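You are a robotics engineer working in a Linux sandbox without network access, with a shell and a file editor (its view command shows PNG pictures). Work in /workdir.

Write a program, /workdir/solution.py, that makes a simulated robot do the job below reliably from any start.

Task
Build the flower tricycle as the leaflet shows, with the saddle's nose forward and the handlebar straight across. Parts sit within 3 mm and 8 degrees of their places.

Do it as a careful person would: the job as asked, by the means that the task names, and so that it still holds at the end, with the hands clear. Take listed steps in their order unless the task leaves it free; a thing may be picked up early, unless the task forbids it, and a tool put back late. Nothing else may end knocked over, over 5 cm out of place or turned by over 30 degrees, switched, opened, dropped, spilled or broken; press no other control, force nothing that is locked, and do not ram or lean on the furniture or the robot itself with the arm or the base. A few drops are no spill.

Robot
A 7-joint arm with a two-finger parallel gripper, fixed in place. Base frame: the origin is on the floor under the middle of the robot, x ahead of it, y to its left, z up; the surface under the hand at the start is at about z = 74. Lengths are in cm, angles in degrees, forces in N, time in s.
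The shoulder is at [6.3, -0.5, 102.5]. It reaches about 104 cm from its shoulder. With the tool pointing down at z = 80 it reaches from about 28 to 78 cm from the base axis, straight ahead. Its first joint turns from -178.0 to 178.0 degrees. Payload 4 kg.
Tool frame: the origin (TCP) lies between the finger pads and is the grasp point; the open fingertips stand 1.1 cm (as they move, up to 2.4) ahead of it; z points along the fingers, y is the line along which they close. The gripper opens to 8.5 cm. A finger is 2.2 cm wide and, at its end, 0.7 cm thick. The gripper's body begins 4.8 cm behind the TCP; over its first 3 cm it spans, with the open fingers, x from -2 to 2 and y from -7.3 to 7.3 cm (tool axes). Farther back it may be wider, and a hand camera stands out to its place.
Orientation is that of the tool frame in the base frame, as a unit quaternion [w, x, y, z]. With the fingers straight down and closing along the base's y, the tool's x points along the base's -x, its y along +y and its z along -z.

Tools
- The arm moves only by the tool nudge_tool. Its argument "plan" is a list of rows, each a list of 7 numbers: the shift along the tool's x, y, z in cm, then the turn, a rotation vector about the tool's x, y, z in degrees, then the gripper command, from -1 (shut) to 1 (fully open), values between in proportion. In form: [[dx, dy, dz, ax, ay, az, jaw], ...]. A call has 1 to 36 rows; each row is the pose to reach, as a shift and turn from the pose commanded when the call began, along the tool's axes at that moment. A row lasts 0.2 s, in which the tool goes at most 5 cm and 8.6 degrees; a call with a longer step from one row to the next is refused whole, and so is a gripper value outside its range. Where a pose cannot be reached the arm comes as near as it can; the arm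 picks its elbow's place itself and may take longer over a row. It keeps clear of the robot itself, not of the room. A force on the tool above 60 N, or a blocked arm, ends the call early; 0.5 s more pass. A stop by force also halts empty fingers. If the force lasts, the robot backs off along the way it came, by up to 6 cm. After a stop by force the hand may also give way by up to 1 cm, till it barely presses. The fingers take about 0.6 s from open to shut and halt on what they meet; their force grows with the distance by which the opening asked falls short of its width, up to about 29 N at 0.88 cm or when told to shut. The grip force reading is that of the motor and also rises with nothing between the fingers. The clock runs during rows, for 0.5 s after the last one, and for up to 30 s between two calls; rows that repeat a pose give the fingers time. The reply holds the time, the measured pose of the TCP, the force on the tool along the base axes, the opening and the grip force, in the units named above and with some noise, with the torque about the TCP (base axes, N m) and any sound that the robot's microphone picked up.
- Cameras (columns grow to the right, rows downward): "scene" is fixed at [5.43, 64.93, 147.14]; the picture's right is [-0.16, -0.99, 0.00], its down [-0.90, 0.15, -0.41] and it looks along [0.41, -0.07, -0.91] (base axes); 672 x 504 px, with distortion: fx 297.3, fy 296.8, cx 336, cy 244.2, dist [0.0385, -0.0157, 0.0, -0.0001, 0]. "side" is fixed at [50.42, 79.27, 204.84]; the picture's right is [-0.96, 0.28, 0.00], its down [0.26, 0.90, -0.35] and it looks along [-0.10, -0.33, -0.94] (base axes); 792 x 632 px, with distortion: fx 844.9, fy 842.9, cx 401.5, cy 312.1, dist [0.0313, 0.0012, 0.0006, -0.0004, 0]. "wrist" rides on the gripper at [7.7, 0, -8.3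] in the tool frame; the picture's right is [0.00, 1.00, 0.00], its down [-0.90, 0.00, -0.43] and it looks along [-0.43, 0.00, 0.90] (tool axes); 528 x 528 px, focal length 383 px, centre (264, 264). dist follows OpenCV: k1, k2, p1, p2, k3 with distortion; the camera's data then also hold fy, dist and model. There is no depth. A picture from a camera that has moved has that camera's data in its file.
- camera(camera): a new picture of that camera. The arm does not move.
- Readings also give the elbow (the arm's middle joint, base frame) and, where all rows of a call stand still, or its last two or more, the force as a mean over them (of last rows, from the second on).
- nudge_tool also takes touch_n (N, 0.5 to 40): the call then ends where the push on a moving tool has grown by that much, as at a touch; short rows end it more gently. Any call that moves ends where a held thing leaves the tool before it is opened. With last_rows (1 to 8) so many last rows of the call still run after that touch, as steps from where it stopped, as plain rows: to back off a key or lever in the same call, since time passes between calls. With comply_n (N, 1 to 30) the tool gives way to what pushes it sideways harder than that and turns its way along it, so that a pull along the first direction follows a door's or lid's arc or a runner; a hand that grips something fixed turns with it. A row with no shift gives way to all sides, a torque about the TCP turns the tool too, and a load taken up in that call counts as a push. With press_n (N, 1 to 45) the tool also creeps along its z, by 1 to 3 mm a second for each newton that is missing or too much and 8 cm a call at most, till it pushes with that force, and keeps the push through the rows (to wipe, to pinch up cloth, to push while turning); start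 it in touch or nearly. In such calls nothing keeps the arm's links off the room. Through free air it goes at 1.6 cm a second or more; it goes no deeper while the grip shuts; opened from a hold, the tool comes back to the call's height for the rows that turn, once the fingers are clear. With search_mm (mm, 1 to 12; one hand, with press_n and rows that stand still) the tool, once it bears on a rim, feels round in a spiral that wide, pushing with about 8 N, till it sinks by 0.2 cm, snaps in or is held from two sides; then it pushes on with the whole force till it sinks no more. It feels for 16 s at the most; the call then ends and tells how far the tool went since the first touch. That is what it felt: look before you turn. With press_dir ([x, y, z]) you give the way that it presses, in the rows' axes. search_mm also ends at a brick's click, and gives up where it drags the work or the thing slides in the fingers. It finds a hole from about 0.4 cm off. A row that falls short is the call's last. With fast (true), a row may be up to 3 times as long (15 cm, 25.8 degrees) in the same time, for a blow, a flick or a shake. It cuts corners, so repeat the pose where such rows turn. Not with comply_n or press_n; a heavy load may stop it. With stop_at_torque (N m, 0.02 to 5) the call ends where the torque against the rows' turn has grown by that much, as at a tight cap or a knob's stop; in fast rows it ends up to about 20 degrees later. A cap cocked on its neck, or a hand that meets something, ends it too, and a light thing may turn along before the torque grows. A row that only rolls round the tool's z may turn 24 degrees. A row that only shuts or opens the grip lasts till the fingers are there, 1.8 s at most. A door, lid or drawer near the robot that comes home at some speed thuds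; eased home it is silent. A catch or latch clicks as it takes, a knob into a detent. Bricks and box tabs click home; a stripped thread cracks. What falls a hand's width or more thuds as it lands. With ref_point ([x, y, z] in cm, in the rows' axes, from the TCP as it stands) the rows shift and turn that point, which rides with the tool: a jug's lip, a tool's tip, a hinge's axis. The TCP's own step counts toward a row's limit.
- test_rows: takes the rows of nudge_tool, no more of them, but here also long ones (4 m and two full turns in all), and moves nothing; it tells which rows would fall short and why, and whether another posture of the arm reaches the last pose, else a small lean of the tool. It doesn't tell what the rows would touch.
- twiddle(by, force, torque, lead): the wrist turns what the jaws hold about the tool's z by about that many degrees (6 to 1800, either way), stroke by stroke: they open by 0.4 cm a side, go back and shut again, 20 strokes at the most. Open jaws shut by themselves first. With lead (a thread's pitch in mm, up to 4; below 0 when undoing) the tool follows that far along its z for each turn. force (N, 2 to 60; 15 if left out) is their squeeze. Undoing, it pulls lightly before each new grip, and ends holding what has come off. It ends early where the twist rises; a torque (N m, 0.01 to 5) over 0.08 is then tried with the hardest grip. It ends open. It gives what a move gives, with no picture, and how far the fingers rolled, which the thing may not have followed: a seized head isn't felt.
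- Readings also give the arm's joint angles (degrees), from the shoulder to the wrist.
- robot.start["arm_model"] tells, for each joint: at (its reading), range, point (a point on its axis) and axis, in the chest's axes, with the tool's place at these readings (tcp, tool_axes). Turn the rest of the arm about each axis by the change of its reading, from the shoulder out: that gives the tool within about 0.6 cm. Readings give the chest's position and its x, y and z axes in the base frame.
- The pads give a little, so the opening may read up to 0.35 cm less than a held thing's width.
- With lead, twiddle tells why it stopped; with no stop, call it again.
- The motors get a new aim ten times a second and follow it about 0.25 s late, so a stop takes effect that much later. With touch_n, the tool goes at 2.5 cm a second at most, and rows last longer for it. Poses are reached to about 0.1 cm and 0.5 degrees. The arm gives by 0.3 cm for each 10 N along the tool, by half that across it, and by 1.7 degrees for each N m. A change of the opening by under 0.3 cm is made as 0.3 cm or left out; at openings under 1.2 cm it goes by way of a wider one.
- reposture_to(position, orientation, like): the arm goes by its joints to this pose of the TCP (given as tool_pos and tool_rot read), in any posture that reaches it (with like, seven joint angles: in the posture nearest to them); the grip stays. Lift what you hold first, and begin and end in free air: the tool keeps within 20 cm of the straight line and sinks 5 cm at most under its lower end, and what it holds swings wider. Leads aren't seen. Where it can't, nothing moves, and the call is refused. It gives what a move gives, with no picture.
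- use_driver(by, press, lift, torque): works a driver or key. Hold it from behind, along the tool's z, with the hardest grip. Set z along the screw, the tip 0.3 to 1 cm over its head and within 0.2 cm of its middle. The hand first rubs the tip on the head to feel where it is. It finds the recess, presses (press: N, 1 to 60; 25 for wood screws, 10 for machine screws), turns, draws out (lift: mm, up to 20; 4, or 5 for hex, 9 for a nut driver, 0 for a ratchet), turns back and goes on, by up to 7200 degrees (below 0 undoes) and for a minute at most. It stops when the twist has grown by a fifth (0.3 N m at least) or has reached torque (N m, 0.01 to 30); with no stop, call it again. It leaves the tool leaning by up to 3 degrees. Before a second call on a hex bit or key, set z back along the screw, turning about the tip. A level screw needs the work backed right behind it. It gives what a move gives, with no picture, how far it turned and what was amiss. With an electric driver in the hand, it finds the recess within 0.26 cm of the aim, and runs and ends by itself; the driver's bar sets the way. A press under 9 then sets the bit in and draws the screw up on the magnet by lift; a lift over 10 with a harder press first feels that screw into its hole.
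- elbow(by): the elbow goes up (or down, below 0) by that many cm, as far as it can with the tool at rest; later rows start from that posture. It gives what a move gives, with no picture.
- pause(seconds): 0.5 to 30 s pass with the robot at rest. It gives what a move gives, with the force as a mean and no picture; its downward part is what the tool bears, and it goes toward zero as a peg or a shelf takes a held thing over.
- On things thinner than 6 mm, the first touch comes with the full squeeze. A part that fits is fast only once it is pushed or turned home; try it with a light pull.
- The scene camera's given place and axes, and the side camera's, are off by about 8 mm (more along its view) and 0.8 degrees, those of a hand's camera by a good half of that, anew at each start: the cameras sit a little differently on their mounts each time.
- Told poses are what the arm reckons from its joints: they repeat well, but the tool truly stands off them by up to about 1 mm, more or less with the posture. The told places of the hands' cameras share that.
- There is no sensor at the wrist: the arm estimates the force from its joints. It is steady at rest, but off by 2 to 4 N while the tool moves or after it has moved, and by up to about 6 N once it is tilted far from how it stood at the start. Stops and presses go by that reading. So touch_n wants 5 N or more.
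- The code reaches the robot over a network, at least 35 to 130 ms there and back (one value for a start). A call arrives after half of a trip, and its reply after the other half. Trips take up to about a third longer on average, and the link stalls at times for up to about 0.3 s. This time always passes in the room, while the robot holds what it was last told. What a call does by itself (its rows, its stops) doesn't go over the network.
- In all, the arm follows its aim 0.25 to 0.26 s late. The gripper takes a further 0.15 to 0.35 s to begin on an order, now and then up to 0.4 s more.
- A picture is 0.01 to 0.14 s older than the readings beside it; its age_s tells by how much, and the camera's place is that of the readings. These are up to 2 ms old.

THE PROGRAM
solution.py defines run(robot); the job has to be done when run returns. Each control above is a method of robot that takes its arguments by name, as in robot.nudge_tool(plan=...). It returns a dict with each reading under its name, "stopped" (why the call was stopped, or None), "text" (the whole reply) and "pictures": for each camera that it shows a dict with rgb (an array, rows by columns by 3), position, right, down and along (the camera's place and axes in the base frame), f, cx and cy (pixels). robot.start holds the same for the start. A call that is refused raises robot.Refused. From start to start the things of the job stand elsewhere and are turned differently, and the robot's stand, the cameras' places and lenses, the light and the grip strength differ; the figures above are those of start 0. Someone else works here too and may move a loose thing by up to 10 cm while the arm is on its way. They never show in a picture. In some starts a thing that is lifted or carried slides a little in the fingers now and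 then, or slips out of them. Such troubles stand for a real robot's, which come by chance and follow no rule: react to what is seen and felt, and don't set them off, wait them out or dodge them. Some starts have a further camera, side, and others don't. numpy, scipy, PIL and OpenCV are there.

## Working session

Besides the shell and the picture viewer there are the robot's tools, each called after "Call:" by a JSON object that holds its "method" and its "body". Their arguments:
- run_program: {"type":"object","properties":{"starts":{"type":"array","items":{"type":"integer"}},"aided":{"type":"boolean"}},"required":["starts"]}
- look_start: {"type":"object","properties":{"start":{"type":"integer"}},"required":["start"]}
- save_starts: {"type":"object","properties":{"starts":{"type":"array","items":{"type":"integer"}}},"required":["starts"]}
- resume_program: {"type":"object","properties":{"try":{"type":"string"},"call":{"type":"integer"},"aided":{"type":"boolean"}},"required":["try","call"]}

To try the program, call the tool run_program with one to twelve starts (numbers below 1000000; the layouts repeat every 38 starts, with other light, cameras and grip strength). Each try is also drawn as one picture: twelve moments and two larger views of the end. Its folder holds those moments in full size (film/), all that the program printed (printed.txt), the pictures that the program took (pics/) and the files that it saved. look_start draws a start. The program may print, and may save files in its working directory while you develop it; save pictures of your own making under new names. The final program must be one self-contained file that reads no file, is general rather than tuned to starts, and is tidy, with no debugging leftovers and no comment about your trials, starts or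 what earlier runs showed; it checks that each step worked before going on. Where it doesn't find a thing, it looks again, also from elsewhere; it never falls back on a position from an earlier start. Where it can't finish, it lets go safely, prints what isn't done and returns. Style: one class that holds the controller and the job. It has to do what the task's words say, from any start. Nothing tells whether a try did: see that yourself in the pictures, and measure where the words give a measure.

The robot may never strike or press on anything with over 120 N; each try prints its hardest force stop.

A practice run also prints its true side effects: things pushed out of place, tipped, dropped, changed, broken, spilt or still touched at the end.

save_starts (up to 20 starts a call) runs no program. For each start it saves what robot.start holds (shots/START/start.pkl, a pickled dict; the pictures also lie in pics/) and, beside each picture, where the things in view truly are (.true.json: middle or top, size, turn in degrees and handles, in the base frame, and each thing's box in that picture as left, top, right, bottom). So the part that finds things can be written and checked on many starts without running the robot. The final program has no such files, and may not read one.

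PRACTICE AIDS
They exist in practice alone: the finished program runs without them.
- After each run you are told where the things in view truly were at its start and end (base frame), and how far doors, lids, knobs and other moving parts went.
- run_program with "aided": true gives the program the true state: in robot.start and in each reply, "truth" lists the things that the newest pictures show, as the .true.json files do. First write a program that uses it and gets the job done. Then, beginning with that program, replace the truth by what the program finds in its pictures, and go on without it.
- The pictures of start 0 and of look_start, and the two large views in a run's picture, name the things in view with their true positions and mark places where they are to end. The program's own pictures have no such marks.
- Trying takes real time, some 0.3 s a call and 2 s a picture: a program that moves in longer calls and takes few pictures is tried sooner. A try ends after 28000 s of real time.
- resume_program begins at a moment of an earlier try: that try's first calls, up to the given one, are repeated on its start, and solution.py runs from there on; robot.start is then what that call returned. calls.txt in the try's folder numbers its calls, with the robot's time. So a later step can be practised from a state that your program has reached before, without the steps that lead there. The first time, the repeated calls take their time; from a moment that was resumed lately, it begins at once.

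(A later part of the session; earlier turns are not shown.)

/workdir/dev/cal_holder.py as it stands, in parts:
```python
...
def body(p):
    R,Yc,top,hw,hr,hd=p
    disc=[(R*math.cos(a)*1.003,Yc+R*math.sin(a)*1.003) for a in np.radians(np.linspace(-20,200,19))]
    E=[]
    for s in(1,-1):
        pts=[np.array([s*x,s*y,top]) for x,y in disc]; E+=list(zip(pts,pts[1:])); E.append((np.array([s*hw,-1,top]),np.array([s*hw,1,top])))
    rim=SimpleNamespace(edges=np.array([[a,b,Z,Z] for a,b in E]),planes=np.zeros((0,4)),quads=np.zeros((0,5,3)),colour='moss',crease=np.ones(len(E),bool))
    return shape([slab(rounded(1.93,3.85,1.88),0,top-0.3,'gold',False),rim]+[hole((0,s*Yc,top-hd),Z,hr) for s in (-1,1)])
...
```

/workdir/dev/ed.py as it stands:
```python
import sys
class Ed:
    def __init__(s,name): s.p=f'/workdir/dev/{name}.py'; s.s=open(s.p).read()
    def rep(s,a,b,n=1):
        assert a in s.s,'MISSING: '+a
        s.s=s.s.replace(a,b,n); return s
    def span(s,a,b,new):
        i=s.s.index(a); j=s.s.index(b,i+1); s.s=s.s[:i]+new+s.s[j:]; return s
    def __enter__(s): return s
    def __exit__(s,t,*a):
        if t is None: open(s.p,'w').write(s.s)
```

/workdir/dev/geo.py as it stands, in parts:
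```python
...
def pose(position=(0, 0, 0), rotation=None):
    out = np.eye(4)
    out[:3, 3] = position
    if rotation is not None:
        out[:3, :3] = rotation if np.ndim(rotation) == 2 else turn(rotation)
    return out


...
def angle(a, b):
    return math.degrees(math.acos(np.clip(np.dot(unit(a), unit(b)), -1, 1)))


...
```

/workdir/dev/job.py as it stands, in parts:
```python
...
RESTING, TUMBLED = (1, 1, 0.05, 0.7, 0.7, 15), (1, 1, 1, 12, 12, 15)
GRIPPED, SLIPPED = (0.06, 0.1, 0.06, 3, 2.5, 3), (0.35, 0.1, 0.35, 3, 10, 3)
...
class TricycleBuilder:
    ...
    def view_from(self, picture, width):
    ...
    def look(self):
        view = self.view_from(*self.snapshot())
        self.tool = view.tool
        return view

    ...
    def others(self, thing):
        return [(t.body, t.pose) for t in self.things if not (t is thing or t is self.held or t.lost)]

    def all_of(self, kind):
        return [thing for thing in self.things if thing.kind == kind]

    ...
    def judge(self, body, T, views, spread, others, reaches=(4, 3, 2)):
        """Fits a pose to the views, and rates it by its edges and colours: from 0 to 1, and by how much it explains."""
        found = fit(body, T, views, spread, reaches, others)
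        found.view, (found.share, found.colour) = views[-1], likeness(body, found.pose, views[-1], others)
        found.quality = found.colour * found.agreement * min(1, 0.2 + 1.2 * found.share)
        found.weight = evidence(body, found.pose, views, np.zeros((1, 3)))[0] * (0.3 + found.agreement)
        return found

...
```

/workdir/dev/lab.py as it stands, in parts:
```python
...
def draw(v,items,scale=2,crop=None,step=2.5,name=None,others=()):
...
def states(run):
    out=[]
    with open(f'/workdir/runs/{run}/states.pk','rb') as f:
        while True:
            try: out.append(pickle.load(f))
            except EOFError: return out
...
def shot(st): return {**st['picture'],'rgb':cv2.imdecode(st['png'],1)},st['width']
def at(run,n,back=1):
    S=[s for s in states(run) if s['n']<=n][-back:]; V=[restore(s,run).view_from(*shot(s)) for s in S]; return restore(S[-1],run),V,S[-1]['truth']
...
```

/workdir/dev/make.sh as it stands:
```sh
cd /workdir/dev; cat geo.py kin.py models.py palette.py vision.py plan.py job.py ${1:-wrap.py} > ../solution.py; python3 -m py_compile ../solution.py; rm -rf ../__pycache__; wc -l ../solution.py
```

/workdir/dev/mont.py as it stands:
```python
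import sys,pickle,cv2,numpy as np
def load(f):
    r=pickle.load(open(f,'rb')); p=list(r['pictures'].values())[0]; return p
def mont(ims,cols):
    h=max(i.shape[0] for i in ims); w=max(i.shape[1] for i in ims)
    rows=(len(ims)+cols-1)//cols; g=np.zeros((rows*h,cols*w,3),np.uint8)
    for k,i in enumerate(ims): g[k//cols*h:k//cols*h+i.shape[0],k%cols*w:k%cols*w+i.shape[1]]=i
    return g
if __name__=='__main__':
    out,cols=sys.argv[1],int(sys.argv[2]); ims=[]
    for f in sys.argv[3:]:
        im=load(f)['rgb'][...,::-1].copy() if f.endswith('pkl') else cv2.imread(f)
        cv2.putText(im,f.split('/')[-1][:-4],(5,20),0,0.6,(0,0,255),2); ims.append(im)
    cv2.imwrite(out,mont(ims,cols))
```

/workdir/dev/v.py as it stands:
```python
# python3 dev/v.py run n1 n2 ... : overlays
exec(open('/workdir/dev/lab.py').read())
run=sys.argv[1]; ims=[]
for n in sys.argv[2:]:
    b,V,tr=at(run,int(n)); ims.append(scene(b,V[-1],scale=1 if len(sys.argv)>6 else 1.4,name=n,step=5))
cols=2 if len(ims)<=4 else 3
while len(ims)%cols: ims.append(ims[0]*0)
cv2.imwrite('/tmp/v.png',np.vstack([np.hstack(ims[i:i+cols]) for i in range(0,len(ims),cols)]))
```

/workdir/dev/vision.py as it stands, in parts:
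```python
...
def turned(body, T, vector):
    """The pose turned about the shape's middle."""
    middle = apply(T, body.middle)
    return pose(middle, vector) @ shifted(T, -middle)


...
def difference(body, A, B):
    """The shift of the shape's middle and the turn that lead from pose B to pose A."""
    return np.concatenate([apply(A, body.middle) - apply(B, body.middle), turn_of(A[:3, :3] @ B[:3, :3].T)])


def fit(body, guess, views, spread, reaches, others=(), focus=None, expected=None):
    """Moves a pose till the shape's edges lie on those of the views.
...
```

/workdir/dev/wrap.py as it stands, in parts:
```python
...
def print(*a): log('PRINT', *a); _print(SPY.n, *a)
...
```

```bash
cd /workdir/dev; export OMP_NUM_THREADS=1 OPENBLAS_NUM_THREADS=1; python3 - <<'E'
from ed import Ed
with Ed('job') as e:
    e.span('''            before, rival_before = (likeness''','''        if found.colour * found.agreement < 0.2:''','''            if rival.quality > found.quality + 0.03 and not self.stays(thing, found, rival):
                found = rival
''')
    e.rep('''    def locate(self, thing, views, focus=None):''','''    def stays(self, part, found, rival):
        """Whether a part seems not to have moved, and the view in which it was first found speaks against the rival."""
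        if not (part.body.is_part and part.found_in and found.colour > 0.7):
            return False
        own, other = (self.judge(part.body, f.pose, [part.found_in], STILL, self.others(part), (2, 2)).quality for f in (found, rival))
        return own > 0.25 and other < 0.75 * own

    def locate(self, thing, views, focus=None):''')
    e.rep("RESTING, TUMBLED = (1, 1, 0.05, 0.7, 0.7, 15), (1, 1, 1, 12, 12, 15)","STILL, RESTING, TUMBLED = (0.1, 0.1, 0.03, 1, 1, 2), (1, 1, 0.05, 0.7, 0.7, 15), (1, 1, 1, 12, 12, 15)")
    e.rep("[self.look()], (0.1, 0.1, 0.03, 1, 1, 2), self.others(part)","[self.look()], STILL, self.others(part)")
E
cd ..; sed -i 's/|HIGH|/|HIGH|GLANCE|/' dev/S; python3 - <<'E'
exec(open('/workdir/dev/lab.py').read())
S=states('024_start63'); 
for k in (0,2):
    b,V,tr=at('024_start63',268); th=min(b.all_of('rose'),key=lambda t:np.linalg.norm(t.pose[:3,3]-[91,30,76]))
    v=b.view_from(*shot(S[k])); th.found_in=v; b.locate(th,V); print(th.pose[:3,3],angle(th.pose[:3,2],Z))
E
sh dev/make.sh
```

```text
[90.784 30.417 76.005] 0.019923022483455864
[90.784 30.417 76.005] 0.019923022483455864
2286 ../solution.py
```

Call:
{"method": "run_program", "body": {"starts": [63,65,67,68,70,72], "aided": true}}

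```text
start 63: the program ran to its end; ended at 2032 s after 618 calls; force stops 0; side effects: none; picture: runs/025_start63/film.png
truly, at the start (base frame, cm): tricycle frame middle [41.6, 42.3, 80.5], turned -140.0 degrees; coiled paper wheel middle [21.2, 57.9, 79.1], turned -71.0 degrees; coiled paper wheel middle [27.4, 60.1, 79.1], turned -71.0 degrees; coiled paper wheel middle [33.4, 62.5, 79.1], turned -71.0 degrees; red linchpin middle [55.9, 1.0, 74.8], turned 153.0 degrees; orange paper rose middle [91.0, 30.3, 76.2], turned -163.0 degrees; red linchpin middle [65.9, 9.5, 74.8], turned -33.0 degrees; orange paper rose middle [47.8, 24.8, 76.2], turned -53.0 degrees; black saddle middle [63.7, -0.9, 75.2], turned 130.0 degrees; gold handlebar middle [78.7, 18.9, 77.5], turned -45.0 degrees; blue-headed axle middle [56.2, 11.3, 76.1], turned -23.0 degrees; woven flower holder middle [58.3, 36.1, 75.7], turned 175.0 degrees; axle rest middle [56.0, 10.8, 75.1], turned -23.0 degrees; pin block middle [71.1, 20.9, 75.2], turned -45.0 degrees; wheel stand middle [27.3, 60.2, 75.0], turned -71.0 degrees
truly, at the end (base frame, cm): tricycle frame middle [41.6, 42.4, 80.5], turned -140.0 degrees; coiled paper wheel middle [35.1, 36.7, 79.9], turned -140.0 degrees; coiled paper wheel middle [51.9, 43.9, 80.1], turned -140.0 degrees; coiled paper wheel middle [44.7, 52.3, 80.1], turned -139.0 degrees; red linchpin middle [53.4, 42.3, 80.9], turned -95.0 degrees; orange paper rose middle [49.7, 46.6, 85.5], turned 180.0 degrees; red linchpin middle [43.3, 53.9, 80.9], turned 25.0 degrees; orange paper rose middle [47.1, 49.6, 85.5], turned 10.0 degrees; black saddle middle [46.6, 27.5, 75.9], turned 29.0 degrees; gold handlebar middle [78.7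, 18.9, 77.5], turned -45.0 degrees; blue-headed axle middle [34.3, 37.6, 79.9], turned -140.0 degrees; woven flower holder middle [48.4, 48.1, 83.6], turned -140.0 degrees; axle rest middle [56.0, 10.8, 75.1], turned -23.0 degrees; pin block middle [71.1, 20.9, 75.2], turned -45.0 degrees; leaflet middle [68.7, 62.2, 87.3], turned -41.0 degrees
75 left linchpin: the fingers met something on their way to the pin
244 front axle: the axle left the fingers
323 left rose: the rose lies otherwise than planned for
412 saddle: the saddle left the fingers
618 Not done: saddle, handlebar

start 65: the program ran to its end; ended at 748 s after 396 calls; force stops 0; side effects: none; picture: runs/025_start65/film.png
truly, at the start (base frame, cm): tricycle frame middle [33.5, 32.0, 80.5], turned 131.0 degrees; coiled paper wheel middle [19.2, 47.5, 79.1], turned -39.0 degrees; coiled paper wheel middle [23.3, 52.5, 79.1], turned -39.0 degrees; coiled paper wheel middle [27.1, 57.8, 79.1], turned -39.0 degrees; red linchpin middle [41.9, 42.2, 74.8], turned -132.0 degrees; orange paper rose middle [51.8, 32.7, 76.2], turned 159.0 degrees; red linchpin middle [39.8, 4.5, 74.8], turned 74.0 degrees; orange paper rose middle [72.8, 3.7, 76.2], turned -143.0 degrees; black saddle middle [73.6, 40.3, 75.2], turned 72.0 degrees; gold handlebar middle [68.2, 11.1, 77.5], turned -55.0 degrees; blue-headed axle middle [47.4, 8.5, 76.1], turned -45.0 degrees; woven flower holder middle [56.3, -1.7, 75.7], turned -173.0 degrees; wheel stand middle [23.1, 52.6, 75.0], turned -39.0 degrees
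truly, at the end (base frame, cm): tricycle frame middle [33.5, 32.0, 80.5], turned 131.0 degrees; coiled paper wheel middle [35.2, 21.8, 80.1], turned -49.0 degrees; coiled paper wheel middle [43.4, 28.9, 80.1], turned -49.0 degrees; coiled paper wheel middle [27.8, 38.5, 79.9], turned 131.0 degrees; red linchpin middle [33.5, 20.4, 80.9], turned -4.0 degrees; orange paper rose middle [37.8, 24.1, 85.5], turned 177.0 degrees; red linchpin middle [45.0, 30.4, 80.9], turned 71.0 degrees; orange paper rose middle [40.7, 26.6, 85.5], turned 138.0 degrees; black saddle middle [34.8, 30.6, 84.7], turned 127.0 degrees; gold handlebar middle [31.7, 34.1, 88.1], turned -49.0 degrees; blue-headed axle middle [28.6, 39.2, 79.9], turned 131.0 degrees; woven flower holder middle [39.3, 25.4, 83.6], turned 131.0 degrees; wheel stand middle [23.1, 52.6, 75.0], turned -39.0 degrees; leaflet middle [56.7, 58.8, 87.3], turned -52.0 degrees; axle rest middle [47.0, 8.1, 75.1], turned -45.0 degrees; pin block middle [61.0, 14.4, 75.2], turned -55.0 degrees
396 The tricycle is built.

start 67: the program ran to its end; ended at 1424 s after 602 calls; force stops 0; side effects: none; picture: runs/025_start67/film.png
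truly, at the start (base frame, cm): tricycle frame middle [49.5, 32.1, 80.5], turned 148.0 degrees; coiled paper wheel middle [20.4, 48.1, 79.1], turned -51.0 degrees; coiled paper wheel middle [25.4, 52.2, 79.1], turned -51.0 degrees; coiled paper wheel middle [30.2, 56.6, 79.1], turned -51.0 degrees; red linchpin middle [78.2, 30.3, 74.8], turned -128.0 degrees; orange paper rose middle [71.3, -0.4, 76.2], turned 140.0 degrees; red linchpin middle [41.6, 14.2, 74.8], turned 44.0 degrees; orange paper rose middle [63.1, 23.6, 76.2], turned -13.0 degrees; black saddle middle [57.4, 0.8, 75.2], turned 123.0 degrees; gold handlebar middle [85.6, 14.0, 77.5], turned -41.0 degrees; blue-headed axle middle [55.1, 9.3, 76.1], turned -34.0 degrees; woven flower holder middle [66.7, 7.1, 75.7], turned 38.0 degrees; wheel stand middle [25.3, 52.3, 75.0], turned -51.0 degrees
truly, at the end (base frame, cm): tricycle frame middle [51.5, 30.3, 80.5], turned 155.0 degrees; coiled paper wheel middle [43.6, 33.9, 79.9], turned -25.0 degrees; coiled paper wheel middle [57.2, 21.5, 80.1], turned -25.0 degrees; coiled paper wheel middle [61.8, 31.6, 80.1], turned -25.0 degrees; red linchpin middle [62.6, 33.5, 80.9], turned 76.0 degrees; orange paper rose middle [58.6, 24.8, 85.5], turned -176.0 degrees; red linchpin middle [56.4, 19.6, 80.9], turned 32.0 degrees; orange paper rose middle [60.3, 28.3, 85.5], turned -157.0 degrees; black saddle middle [53.2, 29.5, 84.7], turned 154.0 degrees; gold handlebar middle [54.6, 23.4, 76.0], turned 149.0 degrees; blue-headed axle middle [44.1, 34.9, 79.9], turned 155.0 degrees; woven flower holder middle [59.5, 26.6, 83.6], turned -25.0 degrees; axle rest middle [54.8, 8.8, 75.1], turned -34.0 degrees; pin block middle [77.9, 15.4, 75.2], turned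 -41.0 degrees; leaflet middle [57.5, 57.9, 87.3], turned -46.0 degrees
293 right rose: the rose lies otherwise than planned for
441 handlebar: the handlebar did not go in
476 The handlebar is not in its place
594 handlebar: no handlebar was found
602 handlebar: no handlebar was found
602 Not done: handlebar

start 68: the program ran to its end; ended at 812 s after 409 calls; force stops 0; side effects: none; picture: runs/025_start68/film.png
truly, at the start (base frame, cm): tricycle frame middle [35.1, 44.7, 80.5], turned -136.0 degrees; coiled paper wheel middle [16.1, 61.9, 79.1], turned -76.0 degrees; coiled paper wheel middle [22.4, 63.4, 79.1], turned -76.0 degrees; coiled paper wheel middle [28.7, 65.3, 79.1], turned -76.0 degrees; red linchpin middle [69.7, 35.5, 74.8], turned -43.0 degrees; orange paper rose middle [54.9, 14.3, 75.2], turned 109.0 degrees; red linchpin middle [30.1, 22.5, 74.8], turned -78.0 degrees; orange paper rose middle [39.8, 9.2, 76.2], turned 109.0 degrees; black saddle middle [67.2, 45.4, 75.2], turned 94.0 degrees; gold handlebar middle [65.0, 22.7, 77.5], turned -52.0 degrees; blue-headed axle middle [43.3, 18.9, 76.1], turned -32.0 degrees; woven flower holder middle [55.0, 5.5, 75.7], turned -141.0 degrees; wheel stand middle [22.4, 63.6, 75.0], turned -76.0 degrees
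truly, at the end (base frame, cm): tricycle frame middle [35.1, 44.8, 80.5], turned -135.0 degrees; coiled paper wheel middle [28.9, 38.7, 79.9], turned -135.0 degrees; coiled paper wheel middle [45.3, 47.0, 80.1], turned -136.0 degrees; coiled paper wheel middle [37.5, 54.9, 80.1], turned -135.0 degrees; red linchpin middle [46.7, 45.5, 80.9], turned -180.0 degrees; orange paper rose middle [40.0, 52.4, 85.5], turned -137.0 degrees; red linchpin middle [36.0, 56.3, 80.9], turned -151.0 degrees; orange paper rose middle [42.7, 49.7, 85.5], turned 85.0 degrees; black saddle middle [36.5, 46.2, 84.7], turned -135.0 degrees; gold handlebar middle [33.1, 42.9, 88.1], turned -136.0 degrees; blue-headed axle middle [28.2, 39.4, 79.9], turned -135.0 degrees; woven flower holder middle [41.4, 51.0, 83.6], turned -135.0 degrees; wheel stand middle [22.4, 63.6, 75.0], turned -76.0 degrees; leaflet middle [56.2, 70.3, 87.3], turned -46.0 degrees; axle rest middle [43.0, 18.5, 75.1], turned -32.0 degrees; pin block middle [57.6, 25.5, 75.2], turned -52.0 degrees
409 The tricycle is built.

start 70: the program ran to its end; ended at 734 s after 402 calls; force stops 0; side effects: none; picture: runs/025_start70/film.png
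truly, at the start (base frame, cm): tricycle frame middle [37.9, 31.3, 80.5], turned -46.0 degrees; coiled paper wheel middle [7.2, 39.7, 79.1], turned -34.0 degrees; coiled paper wheel middle [10.9, 45.1, 79.1], turned -34.0 degrees; coiled paper wheel middle [14.3, 50.6, 79.1], turned -34.0 degrees; red linchpin middle [55.4, -4.5, 74.8], turned -59.0 degrees; orange paper rose middle [23.2, 26.5, 76.2], turned -125.0 degrees; red linchpin middle [60.7, 3.0, 74.8], turned 19.0 degrees; orange paper rose middle [53.2, 35.7, 76.2], turned 81.0 degrees; black saddle middle [59.1, -1.8, 75.2], turned 110.0 degrees; gold handlebar middle [68.1, 15.4, 77.5], turned -45.0 degrees; blue-headed axle middle [44.4, 11.9, 76.1], turned -47.0 degrees; woven flower holder middle [33.1, 15.4, 75.7], turned -35.0 degrees; wheel stand middle [10.8, 45.2, 75.0], turned -34.0 degrees; leaflet middle [50.2, 66.1, 87.3], turned -35.0 degrees
truly, at the end (base frame, cm): tricycle frame middle [37.9, 31.3, 80.5], turned -46.0 degrees; coiled paper wheel middle [44.0, 25.1, 79.9], turned -46.0 degrees; coiled paper wheel middle [27.9, 33.9, 80.1], turned 134.0 degrees; coiled paper wheel middle [35.8, 41.5, 80.1], turned -46.0 degrees; red linchpin middle [37.3, 43.0, 80.9], turned -138.0 degrees; orange paper rose middle [30.4, 36.4, 85.5], turned -3.0 degrees; red linchpin middle [26.3, 32.5, 80.9], turned 164.0 degrees; orange paper rose middle [33.2, 39.0, 85.5], turned -25.0 degrees; black saddle middle [36.6, 32.7, 84.7], turned -47.0 degrees; gold handlebar middle [39.8, 29.3, 88.1], turned -47.0 degrees; blue-headed axle middle [43.2, 24.3, 79.9], turned -46.0 degrees; woven flower holder middle [31.8, 37.7, 83.6], turned -46.0 degrees; wheel stand middle [10.8, 45.2, 75.0],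 turned -34.0 degrees; leaflet middle [50.2, 66.1, 87.3], turned -35.0 degrees; axle rest middle [44.0, 11.5, 75.1], turned -47.0 degrees; pin block middle [60.4, 17.3, 75.2], turned -45.0 degrees
402 The tricycle is built.

start 72: the program ran to its end; ended at 803 s after 432 calls; force stops 0; side effects: none; picture: runs/025_start72/film.png
truly, at the start (base frame, cm): tricycle frame middle [41.7, 40.2, 80.5], turned -50.0 degrees; coiled paper wheel middle [19.8, 50.8, 79.1], turned -26.0 degrees; coiled paper wheel middle [22.6, 56.6, 79.1], turned -26.0 degrees; coiled paper wheel middle [25.2, 62.6, 79.1], turned -26.0 degrees; red linchpin middle [62.3, 46.8, 74.8], turned 93.0 degrees; orange paper rose middle [53.6, 25.4, 76.2], turned 102.0 degrees; red linchpin middle [47.6, 12.2, 74.8], turned 106.0 degrees; orange paper rose middle [54.5, 52.9, 76.2], turned 26.0 degrees; black saddle middle [77.5, 5.7, 75.2], turned 156.0 degrees; gold handlebar middle [77.4, 28.5, 77.5], turned -46.0 degrees; blue-headed axle middle [61.5, 16.3, 76.1], turned -47.0 degrees; woven flower holder middle [56.8, 4.6, 75.7], turned -51.0 degrees; axle rest middle [61.1, 15.9, 75.1], turned -47.0 degrees
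truly, at the end (base frame, cm): tricycle frame middle [41.7, 40.2, 80.5], turned -50.0 degrees; coiled paper wheel middle [31.9, 43.5, 80.1], turned -50.0 degrees; coiled paper wheel middle [47.3, 33.5, 79.9], turned -50.0 degrees; coiled paper wheel middle [40.3, 50.4, 80.1], turned -50.0 degrees; red linchpin middle [30.1, 42.1, 80.9], turned -110.0 degrees; orange paper rose middle [34.5, 45.7, 85.5], turned 105.0 degrees; red linchpin middle [41.9, 51.9, 80.9], turned -159.0 degrees; orange paper rose middle [37.5, 48.1, 85.5], turned -140.0 degrees; black saddle middle [40.5, 41.6, 84.7], turned -51.0 degrees; gold handlebar middle [43.5, 38.0, 88.1], turned -51.0 degrees; blue-headed axle middle [46.5, 32.8, 79.9], turned -50.0 degrees; woven flower holder middle [36.1, 46.9, 83.6], turned -51.0 degrees; wheel stand middle [22.5, 56.7, 75.0], turned -26.0 degrees; leaflet middle [64.6, 67.4, 87.3], turned -39.0 degrees
146 right linchpin: the pin lies otherwise than planned for
150 right linchpin: the pin lies otherwise than planned for
432 The tricycle is built.
```

```bash
cd /workdir; grep -c "GLANCE" runs/025*/log.txt; sh dev/S 025_start63 395 200 | head -50; echo; sh dev/S 025_start67 400 200 | head -40
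```

```text
runs/025_start63/log.txt:0
runs/025_start65/log.txt:0
runs/025_start67/log.txt:0
runs/025_start68/log.txt:2
runs/025_start70/log.txt:0
runs/025_start72/log.txt:1
396 MOUNTED right rose 1 True [0.02,0.01,0.04,0.89] err [-0.06,-0.01,-0.03] tilt 1/0
396 PLAN saddle to head tube cost 8.7 w 4.28 -15 75 cpu 1
406 LOW 4 4 4 4 4 4 4 5 6 6 6 6 6 5 5 5 4 4 4 4 4 4 5 7 9 10 11 12 12 12 12 13 15 16 16 18 18 cpu 0.0
412 nud 13 [40.7,37.05,92.63] e[2.46,-4.5,-3.08] F[1.1,-1.2,0.0] w 3.31 0.0 heard: thud stopped in row 7: the held thing left the tool
412 PRINT saddle: the saddle left the fingers
418 EXAMINED saddle [51.1,31.65,75.76] err [-0.04,-0.04,-0.02] tilt 180/180 settled True cpu 1
418 PLAN NONE
419 EXAMINED saddle [51.11,31.64,75.76] err [-0.03,-0.05,-0.02] tilt 180/180 settled True cpu 1
419 PLAN NONE
419 SHOVE saddle
429 EXAMINED saddle [47.55,29.53,75.76] err [0.03,-0.04,-0.02] tilt 180/180 settled True cpu 1
429 PLAN NONE
431 EXAMINED saddle [47.52,29.53,75.76] err [0.0,-0.04,-0.02] tilt 180/180 settled True cpu 1
431 PLAN NONE
431 SHOVE saddle
441 EXAMINED saddle [47.82,24.84,75.76] err [-0.08,-0.1,-0.02] tilt 180/180 settled True cpu 1
441 PLAN NONE
443 EXAMINED saddle [47.84,24.82,75.76] err [-0.06,-0.13,-0.02] tilt 180/180 settled True cpu 1
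443 PLAN NONE
443 SHOVE saddle
453 EXAMINED saddle [49.71,20.89,75.76] err [-0.0,-0.07,-0.02] tilt 180/180 settled True cpu 1
453 PLAN NONE
455 EXAMINED saddle [49.68,20.91,75.76] err [-0.03,-0.05,-0.02] tilt 180/180 settled True cpu 1
455 PLAN NONE
455 SHOVE saddle
465 EXAMINED saddle [48.26,24.25,75.76] err [-0.04,-0.04,-0.02] tilt 180/180 settled True cpu 2
465 PLAN NONE
467 EXAMINED saddle [48.27,24.23,75.76] err [-0.02,-0.06,-0.02] tilt 180/180 settled True cpu 1
467 PLAN NONE
467 SHOVE saddle
477 EXAMINED saddle [45.96,28.24,75.76] err [-0.03,-0.04,-0.02] tilt 180/180 settled True cpu 1
477 PLAN NONE
479 EXAMINED saddle [46.03,28.23,75.76] err [0.03,-0.05,-0.02] tilt 180/180 settled True cpu 1
479 PLAN NONE
479 SHOVE saddle
489 EXAMINED saddle [47.64,24.7,75.76] err [0.02,-0.03,-0.02] tilt 180/180 settled True cpu 1
489 PLAN NONE
491 EXAMINED saddle [47.62,24.74,75.76] err [0.0,0.01,-0.02] tilt 180/180 settled True cpu 1
491 PLAN NONE
491 SHOVE saddle
501 EXAMINED saddle [49.97,20.82,75.76] err [0.04,-0.1,-0.02] tilt 180/180 settled True cpu 1
501 PLAN NONE
503 EXAMINED saddle [49.98,20.85,75.76] err [0.05,-0.07,-0.02] tilt 180/180 settled True cpu 1
503 PLAN NONE
503 SHOVE saddle
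513 EXAMINED saddle [47.9,24.35,75.76] err [-0.0,-0.03,-0.02] tilt 180/180 settled True cpu 1
513 PLAN NONE
515 EXAMINED saddle [47.9,24.33,75.76] err [0.0,-0.05,-0.02] tilt 180/180 settled True cpu 1
515 PLAN NONE
515 SHOVE saddle

403 LOW 17 17 17 17 17 17 17 17 17 17 17 16 15 15 14 14 14 16 16 cpu 0.0
415 nud 10 {'touch_n': 8} [52.34,30.51,87.35] e[-0.03,-0.07,0.23] F[-3.4,-1.0,6.1] w 3.12 23.4 
419 MOUNTED saddle 1 True [-0.02,-0.0,0.11,0.86] err [0.12,-0.09,0.14] tilt 0/0
419 PLAN handlebar to handlebar cost 2.1 w 1.18 23 23 cpu 0
429 LOW 6 6 6 6 6 6 6 6 6 6 6 6 6 6 6 8 10 12 13 15 17 17 17 17 17 17 17 16 16 16 17 18 18 cpu 0.0
439 nud 10 {'touch_n': 8} [47.19,33.41,93.42] e[0.06,0.0,2.15] F[-2.9,0.1,1.7] w 1.24 25.1 stopped in row 5: TOUCH
441 PRINT handlebar: the handlebar did not go in
441 PLAN handlebar to handlebar cost 0.2 w 1.18 18 18 cpu 0
441 LOW 17 17 17 17 18 18 cpu 0.0
450 nud 10 {'touch_n': 8} [47.09,33.38,93.41] e[-0.03,0.01,2.15] F[0.2,-1.2,1.1] w 1.24 25.4 stopped in row 4: TOUCH
452 nud 10 {'touch_n': 7} [46.97,33.33,93.43] e[0.0,-0.02,2.17] F[-1.3,-2.1,2.8] w 1.24 24.3 stopped in row 4: TOUCH
454 nud 10 {'touch_n': 7} [47.34,33.26,93.44] e[0.05,0.01,2.18] F[-1.0,0.8,1.0] w 1.24 24.3 stopped in row 5: TOUCH
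456 nud 10 {'touch_n': 7} [47.05,33.57,93.41] e[-0.01,-0.05,2.15] F[-2.1,-0.2,1.9] w 1.24 24.9 stopped in row 4: TOUCH
458 nud 10 {'touch_n': 7} [46.95,33.15,93.38] e[-0.02,0.04,2.12] F[-0.4,-1.2,1.7] w 1.24 24.0 stopped in row 5: TOUCH
460 nud 10 {'touch_n': 7} [47.44,33.5,93.41] e[0.0,0.03,2.15] F[-0.7,0.5,2.3] w 1.24 24.5 stopped in row 5: TOUCH
462 nud 10 {'touch_n': 7} [46.83,33.53,93.36] e[0.05,0.0,2.1] F[-1.0,0.4,0.9] w 1.24 24.7 stopped in row 5: TOUCH
464 nud 10 {'touch_n': 7} [47.18,32.78,91.51] e[-0.09,-0.22,0.25] F[0.3,-0.6,1.2] w 1.24 24.0 stopped in row 10: TOUCH
468 MOUNTED handlebar 1 False [-0.34,0.52,0.01,1.74] err [-2.84,6.19,12.1] tilt 2/90
470 MOUNTED handlebar 2 False [-0.34,0.52,0.01,1.74] err [-2.82,6.18,12.09] tilt 2/90
472 MOUNTED handlebar 3 False [-0.34,0.52,0.01,1.74] err [-2.84,6.2,12.08] tilt 2/90
474 MOUNTED handlebar 4 False [-0.34,0.52,0.01,1.74] err [-2.84,6.2,12.07] tilt 2/90
476 MOUNTED handlebar 5 False [-0.34,0.52,0.01,1.74] err [-2.84,6.2,12.06] tilt 2/90
476 PRINT The handlebar is not in its place
485 EXAMINED handlebar [50.99,27.58,76.13] err [0.04,-0.07,0.13] tilt 90/90 settled True cpu 2
485 PLAN NONE
491 EXAMINED handlebar [50.98,27.58,76.12] err [0.03,-0.07,0.12] tilt 90/90 settled True cpu 2
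491 PLAN NONE
491 SHOVE handlebar
497 nud 14 {'touch_n': 9} [48.28,23.38,78.59] e[0.37,-0.81,0.3] F[0.0,0.7,1.0] w 0.0 18.3 stopped in row 14: TOUCH
507 EXAMINED handlebar [50.79,27.85,76.14] err [0.07,-0.02,0.14] tilt 90/90 settled True cpu 2
507 PLAN NONE
513 EXAMINED handlebar [50.79,27.85,76.14] err [0.07,-0.02,0.14] tilt 90/90 settled True cpu 2
513 PLAN NONE
513 SHOVE handlebar
519 nud 14 {'touch_n': 9} [48.39,23.07,78.48] e[0.6,-1.33,0.17] F[-2.6,0.3,2.0] w 0.0 18.2 stopped in row 12: TOUCH
529 EXAMINED handlebar [50.77,27.84,76.13] err [0.05,-0.03,0.12] tilt 90/90 settled True cpu 2
529 PLAN NONE
535 EXAMINED handlebar [50.79,27.85,76.12] err [0.07,-0.02,0.12] tilt 90/90 settled True cpu 2
535 PLAN NONE
535 SHOVE handlebar
```

```bash
cd /workdir; export OMP_NUM_THREADS=1 OPENBLAS_NUM_THREADS=1; sh dev/L 025_start67 419 468 190; grep -n "locate frame" runs/025_start67/log.txt | awk -F'moved ' '{split($2,a,","); x=substr(a[1],2); if (x*x+a[2]*a[2]>0.04) print $0}'; rm -f /tmp/v.png; python3 dev/v.py 025_start67 434 436 438 465
```

```text
419 locate frame 1 moved [0.03,-0.02,0.01,0.07,0.07,0.0] err [0.08,-0.1,0.06] tilt 0/0
419 MOUNTED saddle 1 True [-0.02,-0.0,0.11,0.86] err [0.12,-0.09,0.14] tilt 0/0
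419 PLAN handlebar to handlebar cost 2.1 w 1.18 23 23 cpu 0
420 nud 1 [52.2,30.5,95.42] F[-1.5,0.9,0.4] w 3.96 0.1 
421 rep 0 [81.23,14.92,95.66] F[-1.1,2.6,1.5] w 3.96 0.1 [ 5 60 0 29 -16 75 45]
422 nud 3 [81.17,14.96,95.7] F[-1.4,1.0,0.8] w 8.48 0.1 
423 locate handlebar 1 moved [0.06,-0.0,0.0,0.07,-0.04,0.1] err [0.0,-0.11,0.01] tilt 0/0
424 nud 5 [83.99,12.05,85.38] F[0.2,1.6,2.7] w 2.24 0.1 
425 locate handlebar 2 moved [0.02,0.04,0.01,-0.0,0.02,-0.06] err [0.02,-0.07,0.02] tilt 0/0
426 nud 12 {'touch_n': 9} [85.3,13.56,80.83] F[0.1,-1.6,1.4] w 2.24 0.0 
428 nud 3 [85.3,13.53,80.82] F[0.4,-0.9,1.3] w 1.24 24.5 
429 nud 5 [85.26,13.52,83.8] F[0.8,1.4,1.7] w 1.24 24.9 
429 LOW 6 6 6 6 6 6 6 6 6 6 6 6 6 6 6 8 10 12 13 15 17 17 17 17 17 17 17 16 16 16 17 18 18 cpu 0.0
430 glance
431 nud 36 [51.83,30.79,96.65] F[-1.6,-0.8,-1.2] w 1.24 24.9 
432 nud 6 [47.11,33.23,98.84] F[-1.7,-0.9,1.0] w 1.24 24.8 
433 locate frame 1 moved [-0.1,0.03,-0.02,0.02,-0.01,0.02] err [-0.02,-0.07,0.03] tilt 0/0
433 grip handlebar [0.12,0.0,0.11,0.14,5.32,-0.22] err [0.05,0.09,-0.05] tilt 5/0
434 nud 2 [47.1,33.36,98.87] F[-0.8,0.2,-0.2] w 1.24 24.5 
435 locate frame 2 moved [0.01,0.01,-0.0,-0.01,-0.01,0.02] err [-0.01,-0.07,0.03] tilt 0/0
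435 grip handlebar [0.0,-0.0,-0.0,0.01,0.01,0.01] err [0.08,0.05,-0.04] tilt 0/5
436 nud 4 [47.12,33.37,93.8] F[-2.2,0.6,1.4] w 1.24 24.4 
437 locate frame 3 moved [0.01,0.0,0.0,0.0,0.01,-0.02] err [-0.0,-0.07,0.03] tilt 0/0
437 grip handlebar [0.0,-0.0,-0.0,0.05,0.01,0.02] err [0.1,0.09,-0.0] tilt 0/5
438 nud 2 [47.12,33.37,93.83] F[-2.3,0.4,1.4] w 1.24 24.5 
439 nud 10 {'touch_n': 8} [47.19,33.41,93.42] F[-2.9,0.1,1.7] w 1.24 25.1 stopped in row 5: TOUCH
440 locate frame 1 moved [0.01,-0.01,0.0,0.03,0.05,-0.04] err [0.01,-0.08,0.03] tilt 0/0
440 grip handlebar [-0.01,0.0,-0.01,-0.07,-0.76,0.14] err [0.07,0.11,0.02] tilt 1/7
441 nud 3 [47.11,33.39,94.27] F[-1.1,-0.6,-0.8] w 1.24 24.4 
441 PRINT handlebar: the handlebar did not go in
441 PLAN handlebar to handlebar cost 0.2 w 1.18 18 18 cpu 0
441 LOW 17 17 17 17 18 18 cpu 0.0
442 glance
443 nud 9 [47.05,33.4,98.85] F[-0.8,-0.6,-1.9] w 1.24 24.6 
444 locate frame 1 moved [-0.01,0.01,-0.0,-0.01,-0.06,0.05] err [0.0,-0.07,0.03] tilt 0/0
444 grip handlebar [0.0,-0.0,0.0,-0.12,0.07,-0.0] err [0.17,0.11,-0.08] tilt 0/6
445 nud 2 [47.05,33.39,98.84] F[-0.9,-0.5,-2.0] w 1.24 25.1 
446 locate frame 2 moved [0.0,0.0,0.0,0.0,0.0,0.01] err [0.01,-0.06,0.03] tilt 0/0
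446 grip handlebar [-0.0,0.0,-0.0,-0.01,-0.07,0.0] err [0.17,0.1,-0.08] tilt 0/6
447 nud 4 [47.05,33.4,93.87] F[0.4,-1.2,-0.1] w 1.24 24.3 
448 locate frame 3 moved [-0.0,-0.0,0.0,0.0,-0.0,-0.03] err [0.01,-0.07,0.04] tilt 0/0
448 grip handlebar [-0.0,0.0,-0.0,0.04,-0.02,-0.02] err [0.16,0.1,-0.04] tilt 0/6
449 nud 2 [47.06,33.4,93.89] F[0.4,-1.1,-0.1] w 1.24 24.2 
450 nud 10 {'touch_n': 8} [47.09,33.38,93.41] F[0.2,-1.2,1.1] w 1.24 25.4 stopped in row 4: TOUCH
451 nud 4 [46.94,33.31,93.93] F[-0.6,-1.2,0.2] w 1.24 24.4 
452 nud 10 {'touch_n': 7} [46.97,33.33,93.43] F[-1.3,-2.1,2.8] w 1.24 24.3 stopped in row 4: TOUCH
453 nud 3 [47.26,33.21,93.92] F[-1.8,-0.4,1.0] w 1.24 23.8 
454 nud 10 {'touch_n': 7} [47.34,33.26,93.44] F[-1.0,0.8,1.0] w 1.24 24.3 stopped in row 5: TOUCH
455 nud 3 [47.01,33.57,93.9] F[-0.5,-0.7,0.7] w 1.24 24.6 
456 nud 10 {'touch_n': 7} [47.05,33.57,93.41] F[-2.1,-0.2,1.9] w 1.24 24.9 stopped in row 4: TOUCH
457 nud 4 [46.9,33.17,93.9] F[-0.2,0.0,1.1] w 1.24 24.9 
458 nud 10 {'touch_n': 7} [46.95,33.15,93.38] F[-0.4,-1.2,1.7] w 1.24 24.0 stopped in row 5: TOUCH
459 nud 5 [47.45,33.49,93.87] F[-0.3,-0.9,0.7] w 1.24 24.7 
460 nud 10 {'touch_n': 7} [47.44,33.5,93.41] F[-0.7,0.5,2.3] w 1.24 24.5 stopped in row 5: TOUCH
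461 nud 5 [46.76,33.49,93.88] F[-0.4,-0.5,2.2] w 1.24 24.1 
462 nud 10 {'touch_n': 7} [46.83,33.53,93.36] F[-1.0,0.4,0.9] w 1.24 24.7 stopped in row 5: TOUCH
463 nud 5 [47.24,32.99,94.0] F[-1.7,1.7,-0.1] w 1.24 24.8 
464 nud 10 {'touch_n': 7} [47.18,32.78,91.51] F[0.3,-0.6,1.2] w 1.24 24.0 stopped in row 10: TOUCH
465 locate frame 1 moved [0.03,-0.01,-0.0,-0.01,-0.0,0.0] err [0.04,-0.08,0.03] tilt 0/0
465 grip handlebar [0.01,-0.0,-0.02,0.07,-1.53,0.03] err [0.2,0.18,-0.03] tilt 2/9
466 nud 3 [47.18,32.78,91.5] F[0.4,-0.3,0.6] w 2.12 0.1 
467 nud 6 [46.43,31.47,96.23] F[0.1,-0.1,-1.3] w 2.12 0.0 
468 locate frame 1 moved [-0.02,0.0,0.01,0.01,-0.01,-0.05] err [0.02,-0.08,0.04] tilt 0/0
468 MOUNTED handlebar 1 False [-0.34,0.52,0.01,1.74] err [-2.84,6.19,12.1] tilt 2/90
49:37 114 locate frame 1 moved [0.1,0.32,-0.02,0.27,0.27,0.03] err [0.16,0.12,0.02] tilt 0/0
58:42 122 locate frame 1 moved [0.12,-0.2,0.0,-0.07,-0.25,0.86] err [0.16,-0.18,0.03] tilt 0/0
```

View /tmp/v.png

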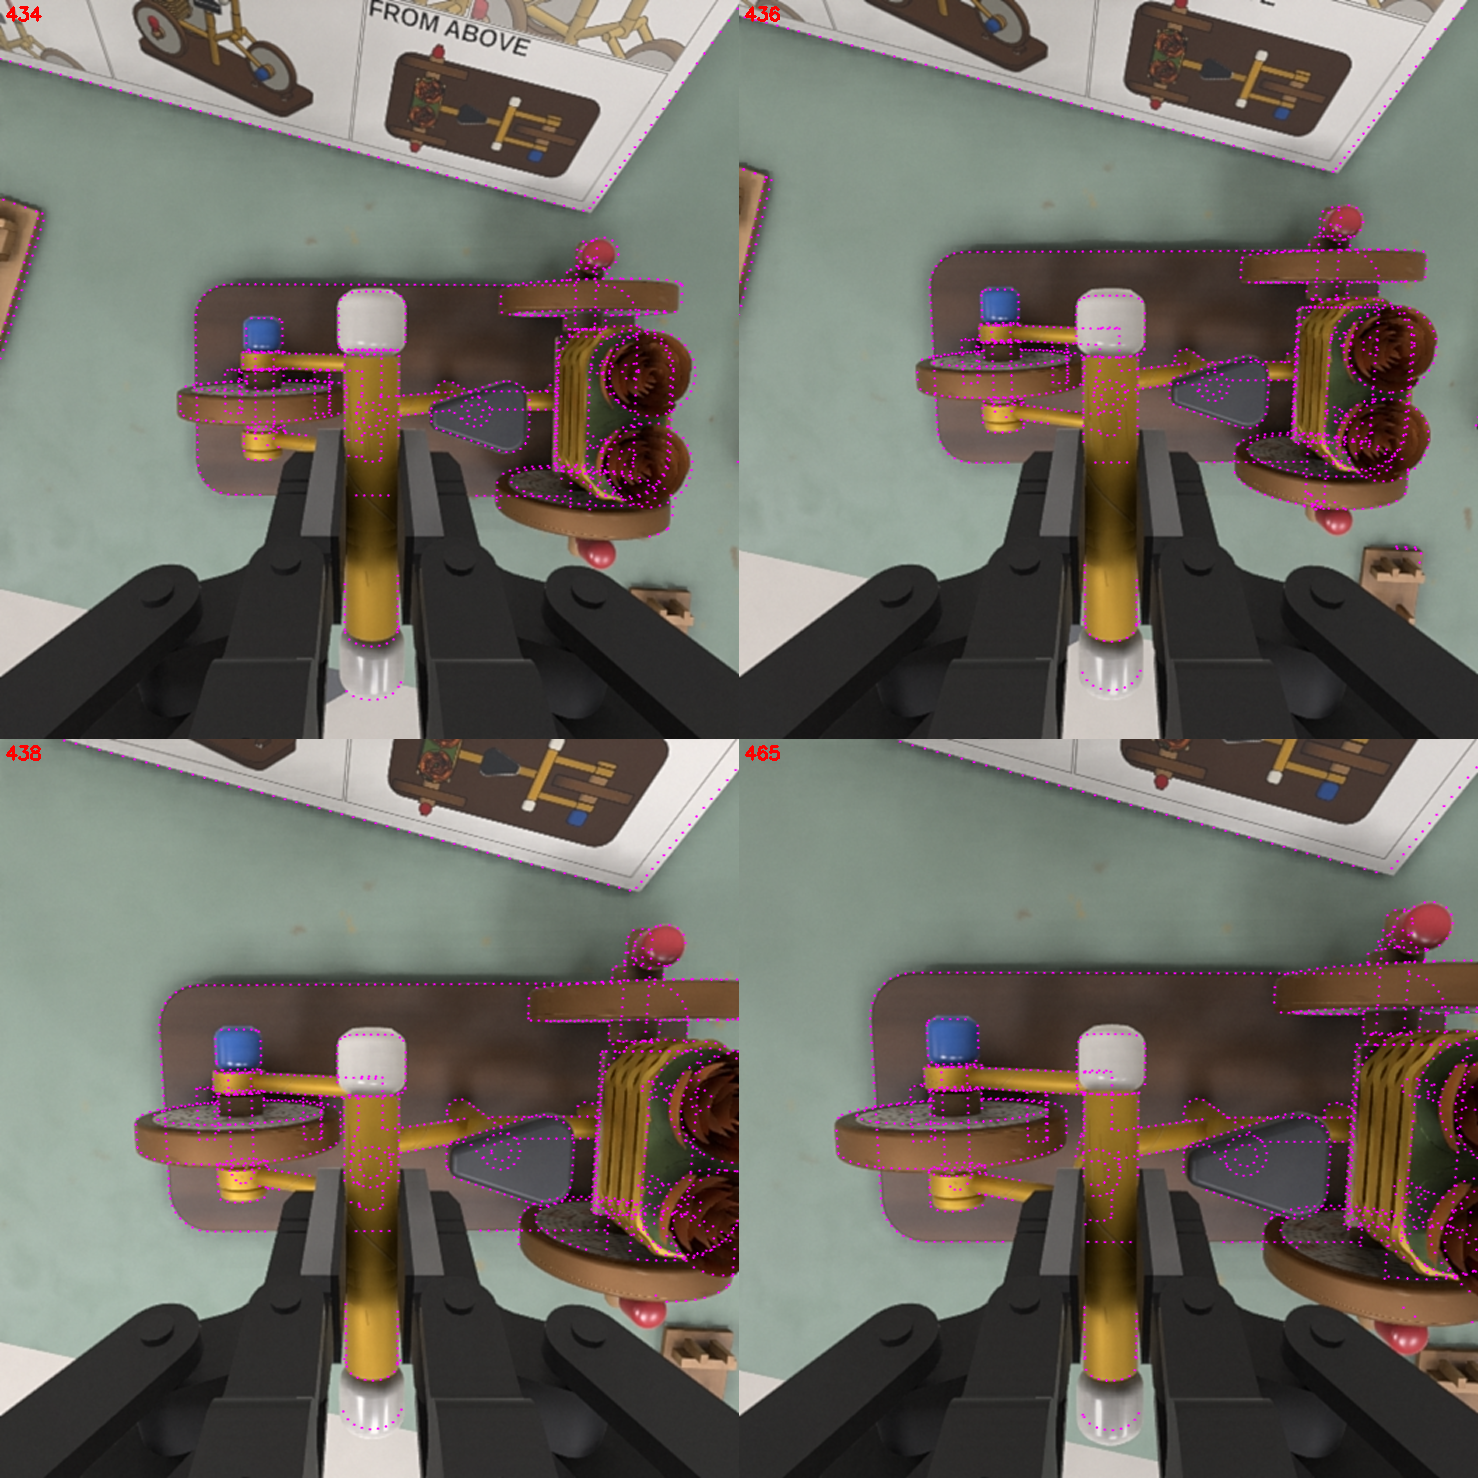

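```bash
cd /workdir; export OMP_NUM_THREADS=1 OPENBLAS_NUM_THREADS=1; cat dev/t17.py dev/mkgrips.py dev/t6.py; grep -h "grip handlebar" runs/02[2-5]*/log.txt | awk '{print $5}' | awk -F, '{v=$5+0; if (v>1.2||v<-1.2) print}' | head -30; grep -h "PLAN handlebar" runs/02[2-5]*/log.txt | cut -d' ' -f3- | awk '{print $6,$8,$9,$10}' | tr '\n' ';'; python3 - <<'E'
exec(open('/workdir/dev/lab.py').read())
b,V,tr=at('025_start67',433); p=b.held; body=p.body; seen=[V[-1].in_hand]
firm = fit(body, p.grip, seen, GRIPPED, (5, 3, 2, 2), expected=p.first_grip)
print('firm',difference(body,firm.pose,p.grip),firm.support,firm.agreement)
for a in (-6,-3,0,3,6):
    f=fit(body,turned(body,p.grip,a*Y),seen,(0.3,0.1,0.3,3,0.1,3),(8,5,3,2,2)); print(a,difference(body,f.pose,p.grip),f.support,f.agreement)
v=seen[0]
cv2.imwrite('/tmp/v.png',np.hstack([draw(v,[(body,T)],scale=3)[500:,600:1000] for T in (p.grip,firm.pose,f.pose)]))
E
```

```text
# perturbs the grip prior and replays measure_grip
exec(open('/workdir/dev/lab.py').read())
G=[o for o in load('/tmp/grips.pk') if o['err']<0.25]
MARGIN=float(os.environ.get('M',1.15)); kinds=sys.argv[1].split(','); N=int(sys.argv[2]); rnd=np.random.default_rng(int(sys.argv[3]) if len(sys.argv)>3 else 1)
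W={'wheel':2.6,'holder':1.5,'rose':1.0,'pin':0.8,'axle':1.0,'saddle':0.8,'handlebar':1.0}
for kind in (list(W) if kinds==['all'] else kinds):
    L=[o for o in G if o['kind']==kind]; L=[L[i] for i in rnd.permutation(len(L))[:N]]; R=[]; R0=[]; t0=time.time()
    for o in L:
        b=restore(o['st'],o['run']); p=b.held; v=b.view_from(*shot(o['st'])); good=o['good']
        if kind=='holder': p.width=4.1
        if kind=='rose': p.width=3.45
        def key(g):  # error at the peg's tip or the hub
            d=difference(p.body,g,good); tip=np.array([0,0,p.body.corners[:,2].min()]) if kind!='wheel' else np.zeros(3)
            return np.linalg.norm(np.cross(apply(g,tip)-apply(good,tip),good[:3,2])), (angle(g[:3,2],good[:3,2]))
        if o['st']['n']>262 and o['run']=='023_start58' or o['run']=='023_start55' and kind=='axle': continue
        p.grip=p.first_grip=good; b.measure_grip([v]); R0.append(key(p.grip)); ref=good; good=p.grip
        for k in range(3):
            a=rnd.normal(0,20); size=rnd.uniform(0.1,1)*W[kind]; s=turn(Y*a)@unit(-b.tool[2,:3]*[1,0,1])*size; rot=rnd.normal(0,5)
            p.grip=p.first_grip=shifted(turned(p.body,good,Y*rot),-s); b.measure_grip([v]); e=key(p.grip); R.append(e)
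            if e[0]>0.15 and '-v' in sys.argv: print('   ',o['run'],o['st']['n'],s.round(2),round(rot),'->',difference(p.body,p.grip,good).round(2),np.round(e,2))
    R=np.array(R); R0=np.array(R0)
    print(kind,'still: tip',np.percentile(R0[:,0],[50,90,100]).round(2),'| slid: tip',np.percentile(R[:,0],[50,75,90,100]).round(2),'deg',np.percentile(R[:,1],[50,90,100]).round(1),'bad %d/%d'%((R[:,0]>0.2).sum(),len(R)),'t %.2f'%((time.time()-t0)/len(L)/4))
# collects in-hand pictures with a verified grip
exec(open('/workdir/dev/lab.py').read())
out=[]
for run in sys.argv[1:]:
    S=states(run)
    for st,nx in zip(S,S[1:]):
        if st['held'] is None or nx['held']!=st['held']: continue
        b=restore(st,run); p=b.held
        if p.kind=='frame': continue
        g=nx['things'][st['held']]['grip']; pic,w=shot(st); v=b.view_from(pic,w)
        c=apply(v.tool@g,p.body.middle); L=[t for t in st['truth'] if NAMES.get(t['name'])==p.kind]
        if not L: continue
        t=min(L,key=lambda t:np.linalg.norm(c-t['centre'])); e=np.linalg.norm(c-t['centre'])
        out.append(dict(run=run,st=st,good=g,err=e,kind=p.kind,centre=t['centre'],slid=difference(p.body,g,p.grip)))
pickle.dump(out,open('/tmp/grips.pk','wb'))
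import collections
print(collections.Counter((o['kind'],o['err']<0.25) for o in out))
for o in out:
    if np.linalg.norm(o['slid'][:3])>0.2 or abs(o['slid'][4])>4 or o['err']>0.3: print(o['run'],o['st']['n'],o['kind'],o['slid'].round(2),'err %.2f'%o['err'])
exec(open('/workdir/dev/lab.py').read())
import json
def true_things(b,s):
    tr=[]
    for f in glob.glob(f'/workdir/shots/{s}/pics/*.true.json'):
        j=json.load(open(f)); j=j if isinstance(j,list) else j.get('things',j)
        for t in j:
            if not any(t['name']==u['name'] and np.linalg.norm(np.subtract(t['centre'],u['centre']))<0.3 for u in tr): tr.append(t)
    b.things=[]
    for t in tr:
        k,T=true_pose(t); body=b.kit[k]
        if T is None:
            r=min(body.rests,key=lambda r:abs(angle(r.up,Z)-t['tilt'])+(0 if k!='saddle' else 10*abs(apply(r.pose,body.middle)[2]+74-t['centre'][2])))
            T=pose(Z*74,Z*(t['yaw']))@r.pose; T=shifted(T,(t['centre']-apply(T,body.middle))*[1,1,0])
        b.things.append(SimpleNamespace(kind=k,body=body,pose=T,lost=False,doubtful=False))
    L=b.all_of('leaflet'); f=b.all_of('frame')[0].pose
    a=0 if s in (11,12,13,15,18) else 45
    b.table_outline=np.float32([(heading(a)*u+heading(a+90)*v)[:2] for u,v in [(27,-55),(95,-55),(95,55),(27,55)]])
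if __name__=='__main__':
  for s in map(int,sys.argv[1:] or range(38)):
    b=TricycleBuilder(SimpleNamespace(start=start_of(s))); true_things(b,s); o=[]; t0=time.time(); fr=b.all_of('frame')[0]
    tg=b.nearer_places(fr)
    if tg: plan=b.plan(fr,tg,40); o.append('PULL%.1f/%.1f'%(gap(plan.goal,fr.pose)[0],plan.cost)); fr.pose=plan.goal
    for slot in b.steps:
        txt=slot.kind[:2]+':'
        for _ in range(4):
            plan=b.choose(slot)
            if not plan and (sh:=b.plan_shove(p:=b.loose_parts(slot.kind)[0])): p.pose=shifted(p.pose,(sh[1]-sh[0])[:3,3]*0.9); txt+="SHOVE%.0f,%.0f"%(bearing((sh[1]-sh[0])[:3,3]),angle(sh[0][:3,2],-Z)); continue
            if not plan: txt+='NONE'; break
            if plan.part.kind!=slot.kind: txt+='!'+plan.part.kind
            if not plan.target.slot: txt+='w%.1f:'%plan.width
            p=plan.part; P=plan.lying@plan.grasp; a=angle(P[:3,2],-Z)*(1 if P[2,0]>=-0.01 else -1); G=plan.goal@plan.grasp; c=angle(G[:3,2],-Z)*(1 if G[2,0]>=-0.01 else -1)
            txt+=f"{plan.cost:.0f}"+(f"({a:.0f},{c:.0f})" if max(abs(a),abs(c))>25 else ''); p.pose=plan.goal; b.parking.part=None
            if plan.target.slot: plan.target.slot.part=p
            if plan.target.slot is slot: break
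            txt+='P' if plan.target.slot else 'A'
        o.append(txt)
    print(s,'%.0fs'%(time.time()-t0),*o,flush=True)
[0.12,0.0,0.11,0.14,5.32,-0.22]
[0.01,-0.0,-0.02,0.07,-1.53,0.03]
1.0 1.18 0 0;1.2 1.18 0 0;1.6 1.18 15 15;1.2 1.18 -8 -8;0.8 1.18 0 0;0.9 1.18 0 0;1.1 1.18 0 0;1.1 1.18 8 8;0.9 1.18 0 0;1.1 1.18 0 0;1.0 1.18 0 0;0.9 1.18 8 7;0.9 1.18 0 0;0.9 1.18 0 0;2.1 1.18 23 23;0.2 1.18 18 18;1.1 1.18 0 0;0.7 1.18 0 0;1.2 1.18 15 15;firm [ 0.003 -0.001 -0.009  0.097  0.295 -0.267] 68.8946228152781 0.5467827207561754
-6 [-0.201  0.01   0.139  0.185 -5.998  0.489] 56.75883992580142 0.5255448141277909
-3 [-0.094  0.009  0.134  0.271 -2.999  0.284] 60.7586713100499 0.53297080096535
0 [-0.197  0.007  0.101  0.251  0.001  0.21 ] 65.31615752295062 0.5225292601836049
3 [ 0.04   0.002 -0.034  0.098  3.    -0.184] 80.61830914054339 0.6608058126274048
6 [ 0.178  0.002  0.074  0.148  5.999 -0.203] 84.1757447957398 0.6734059583659184
```

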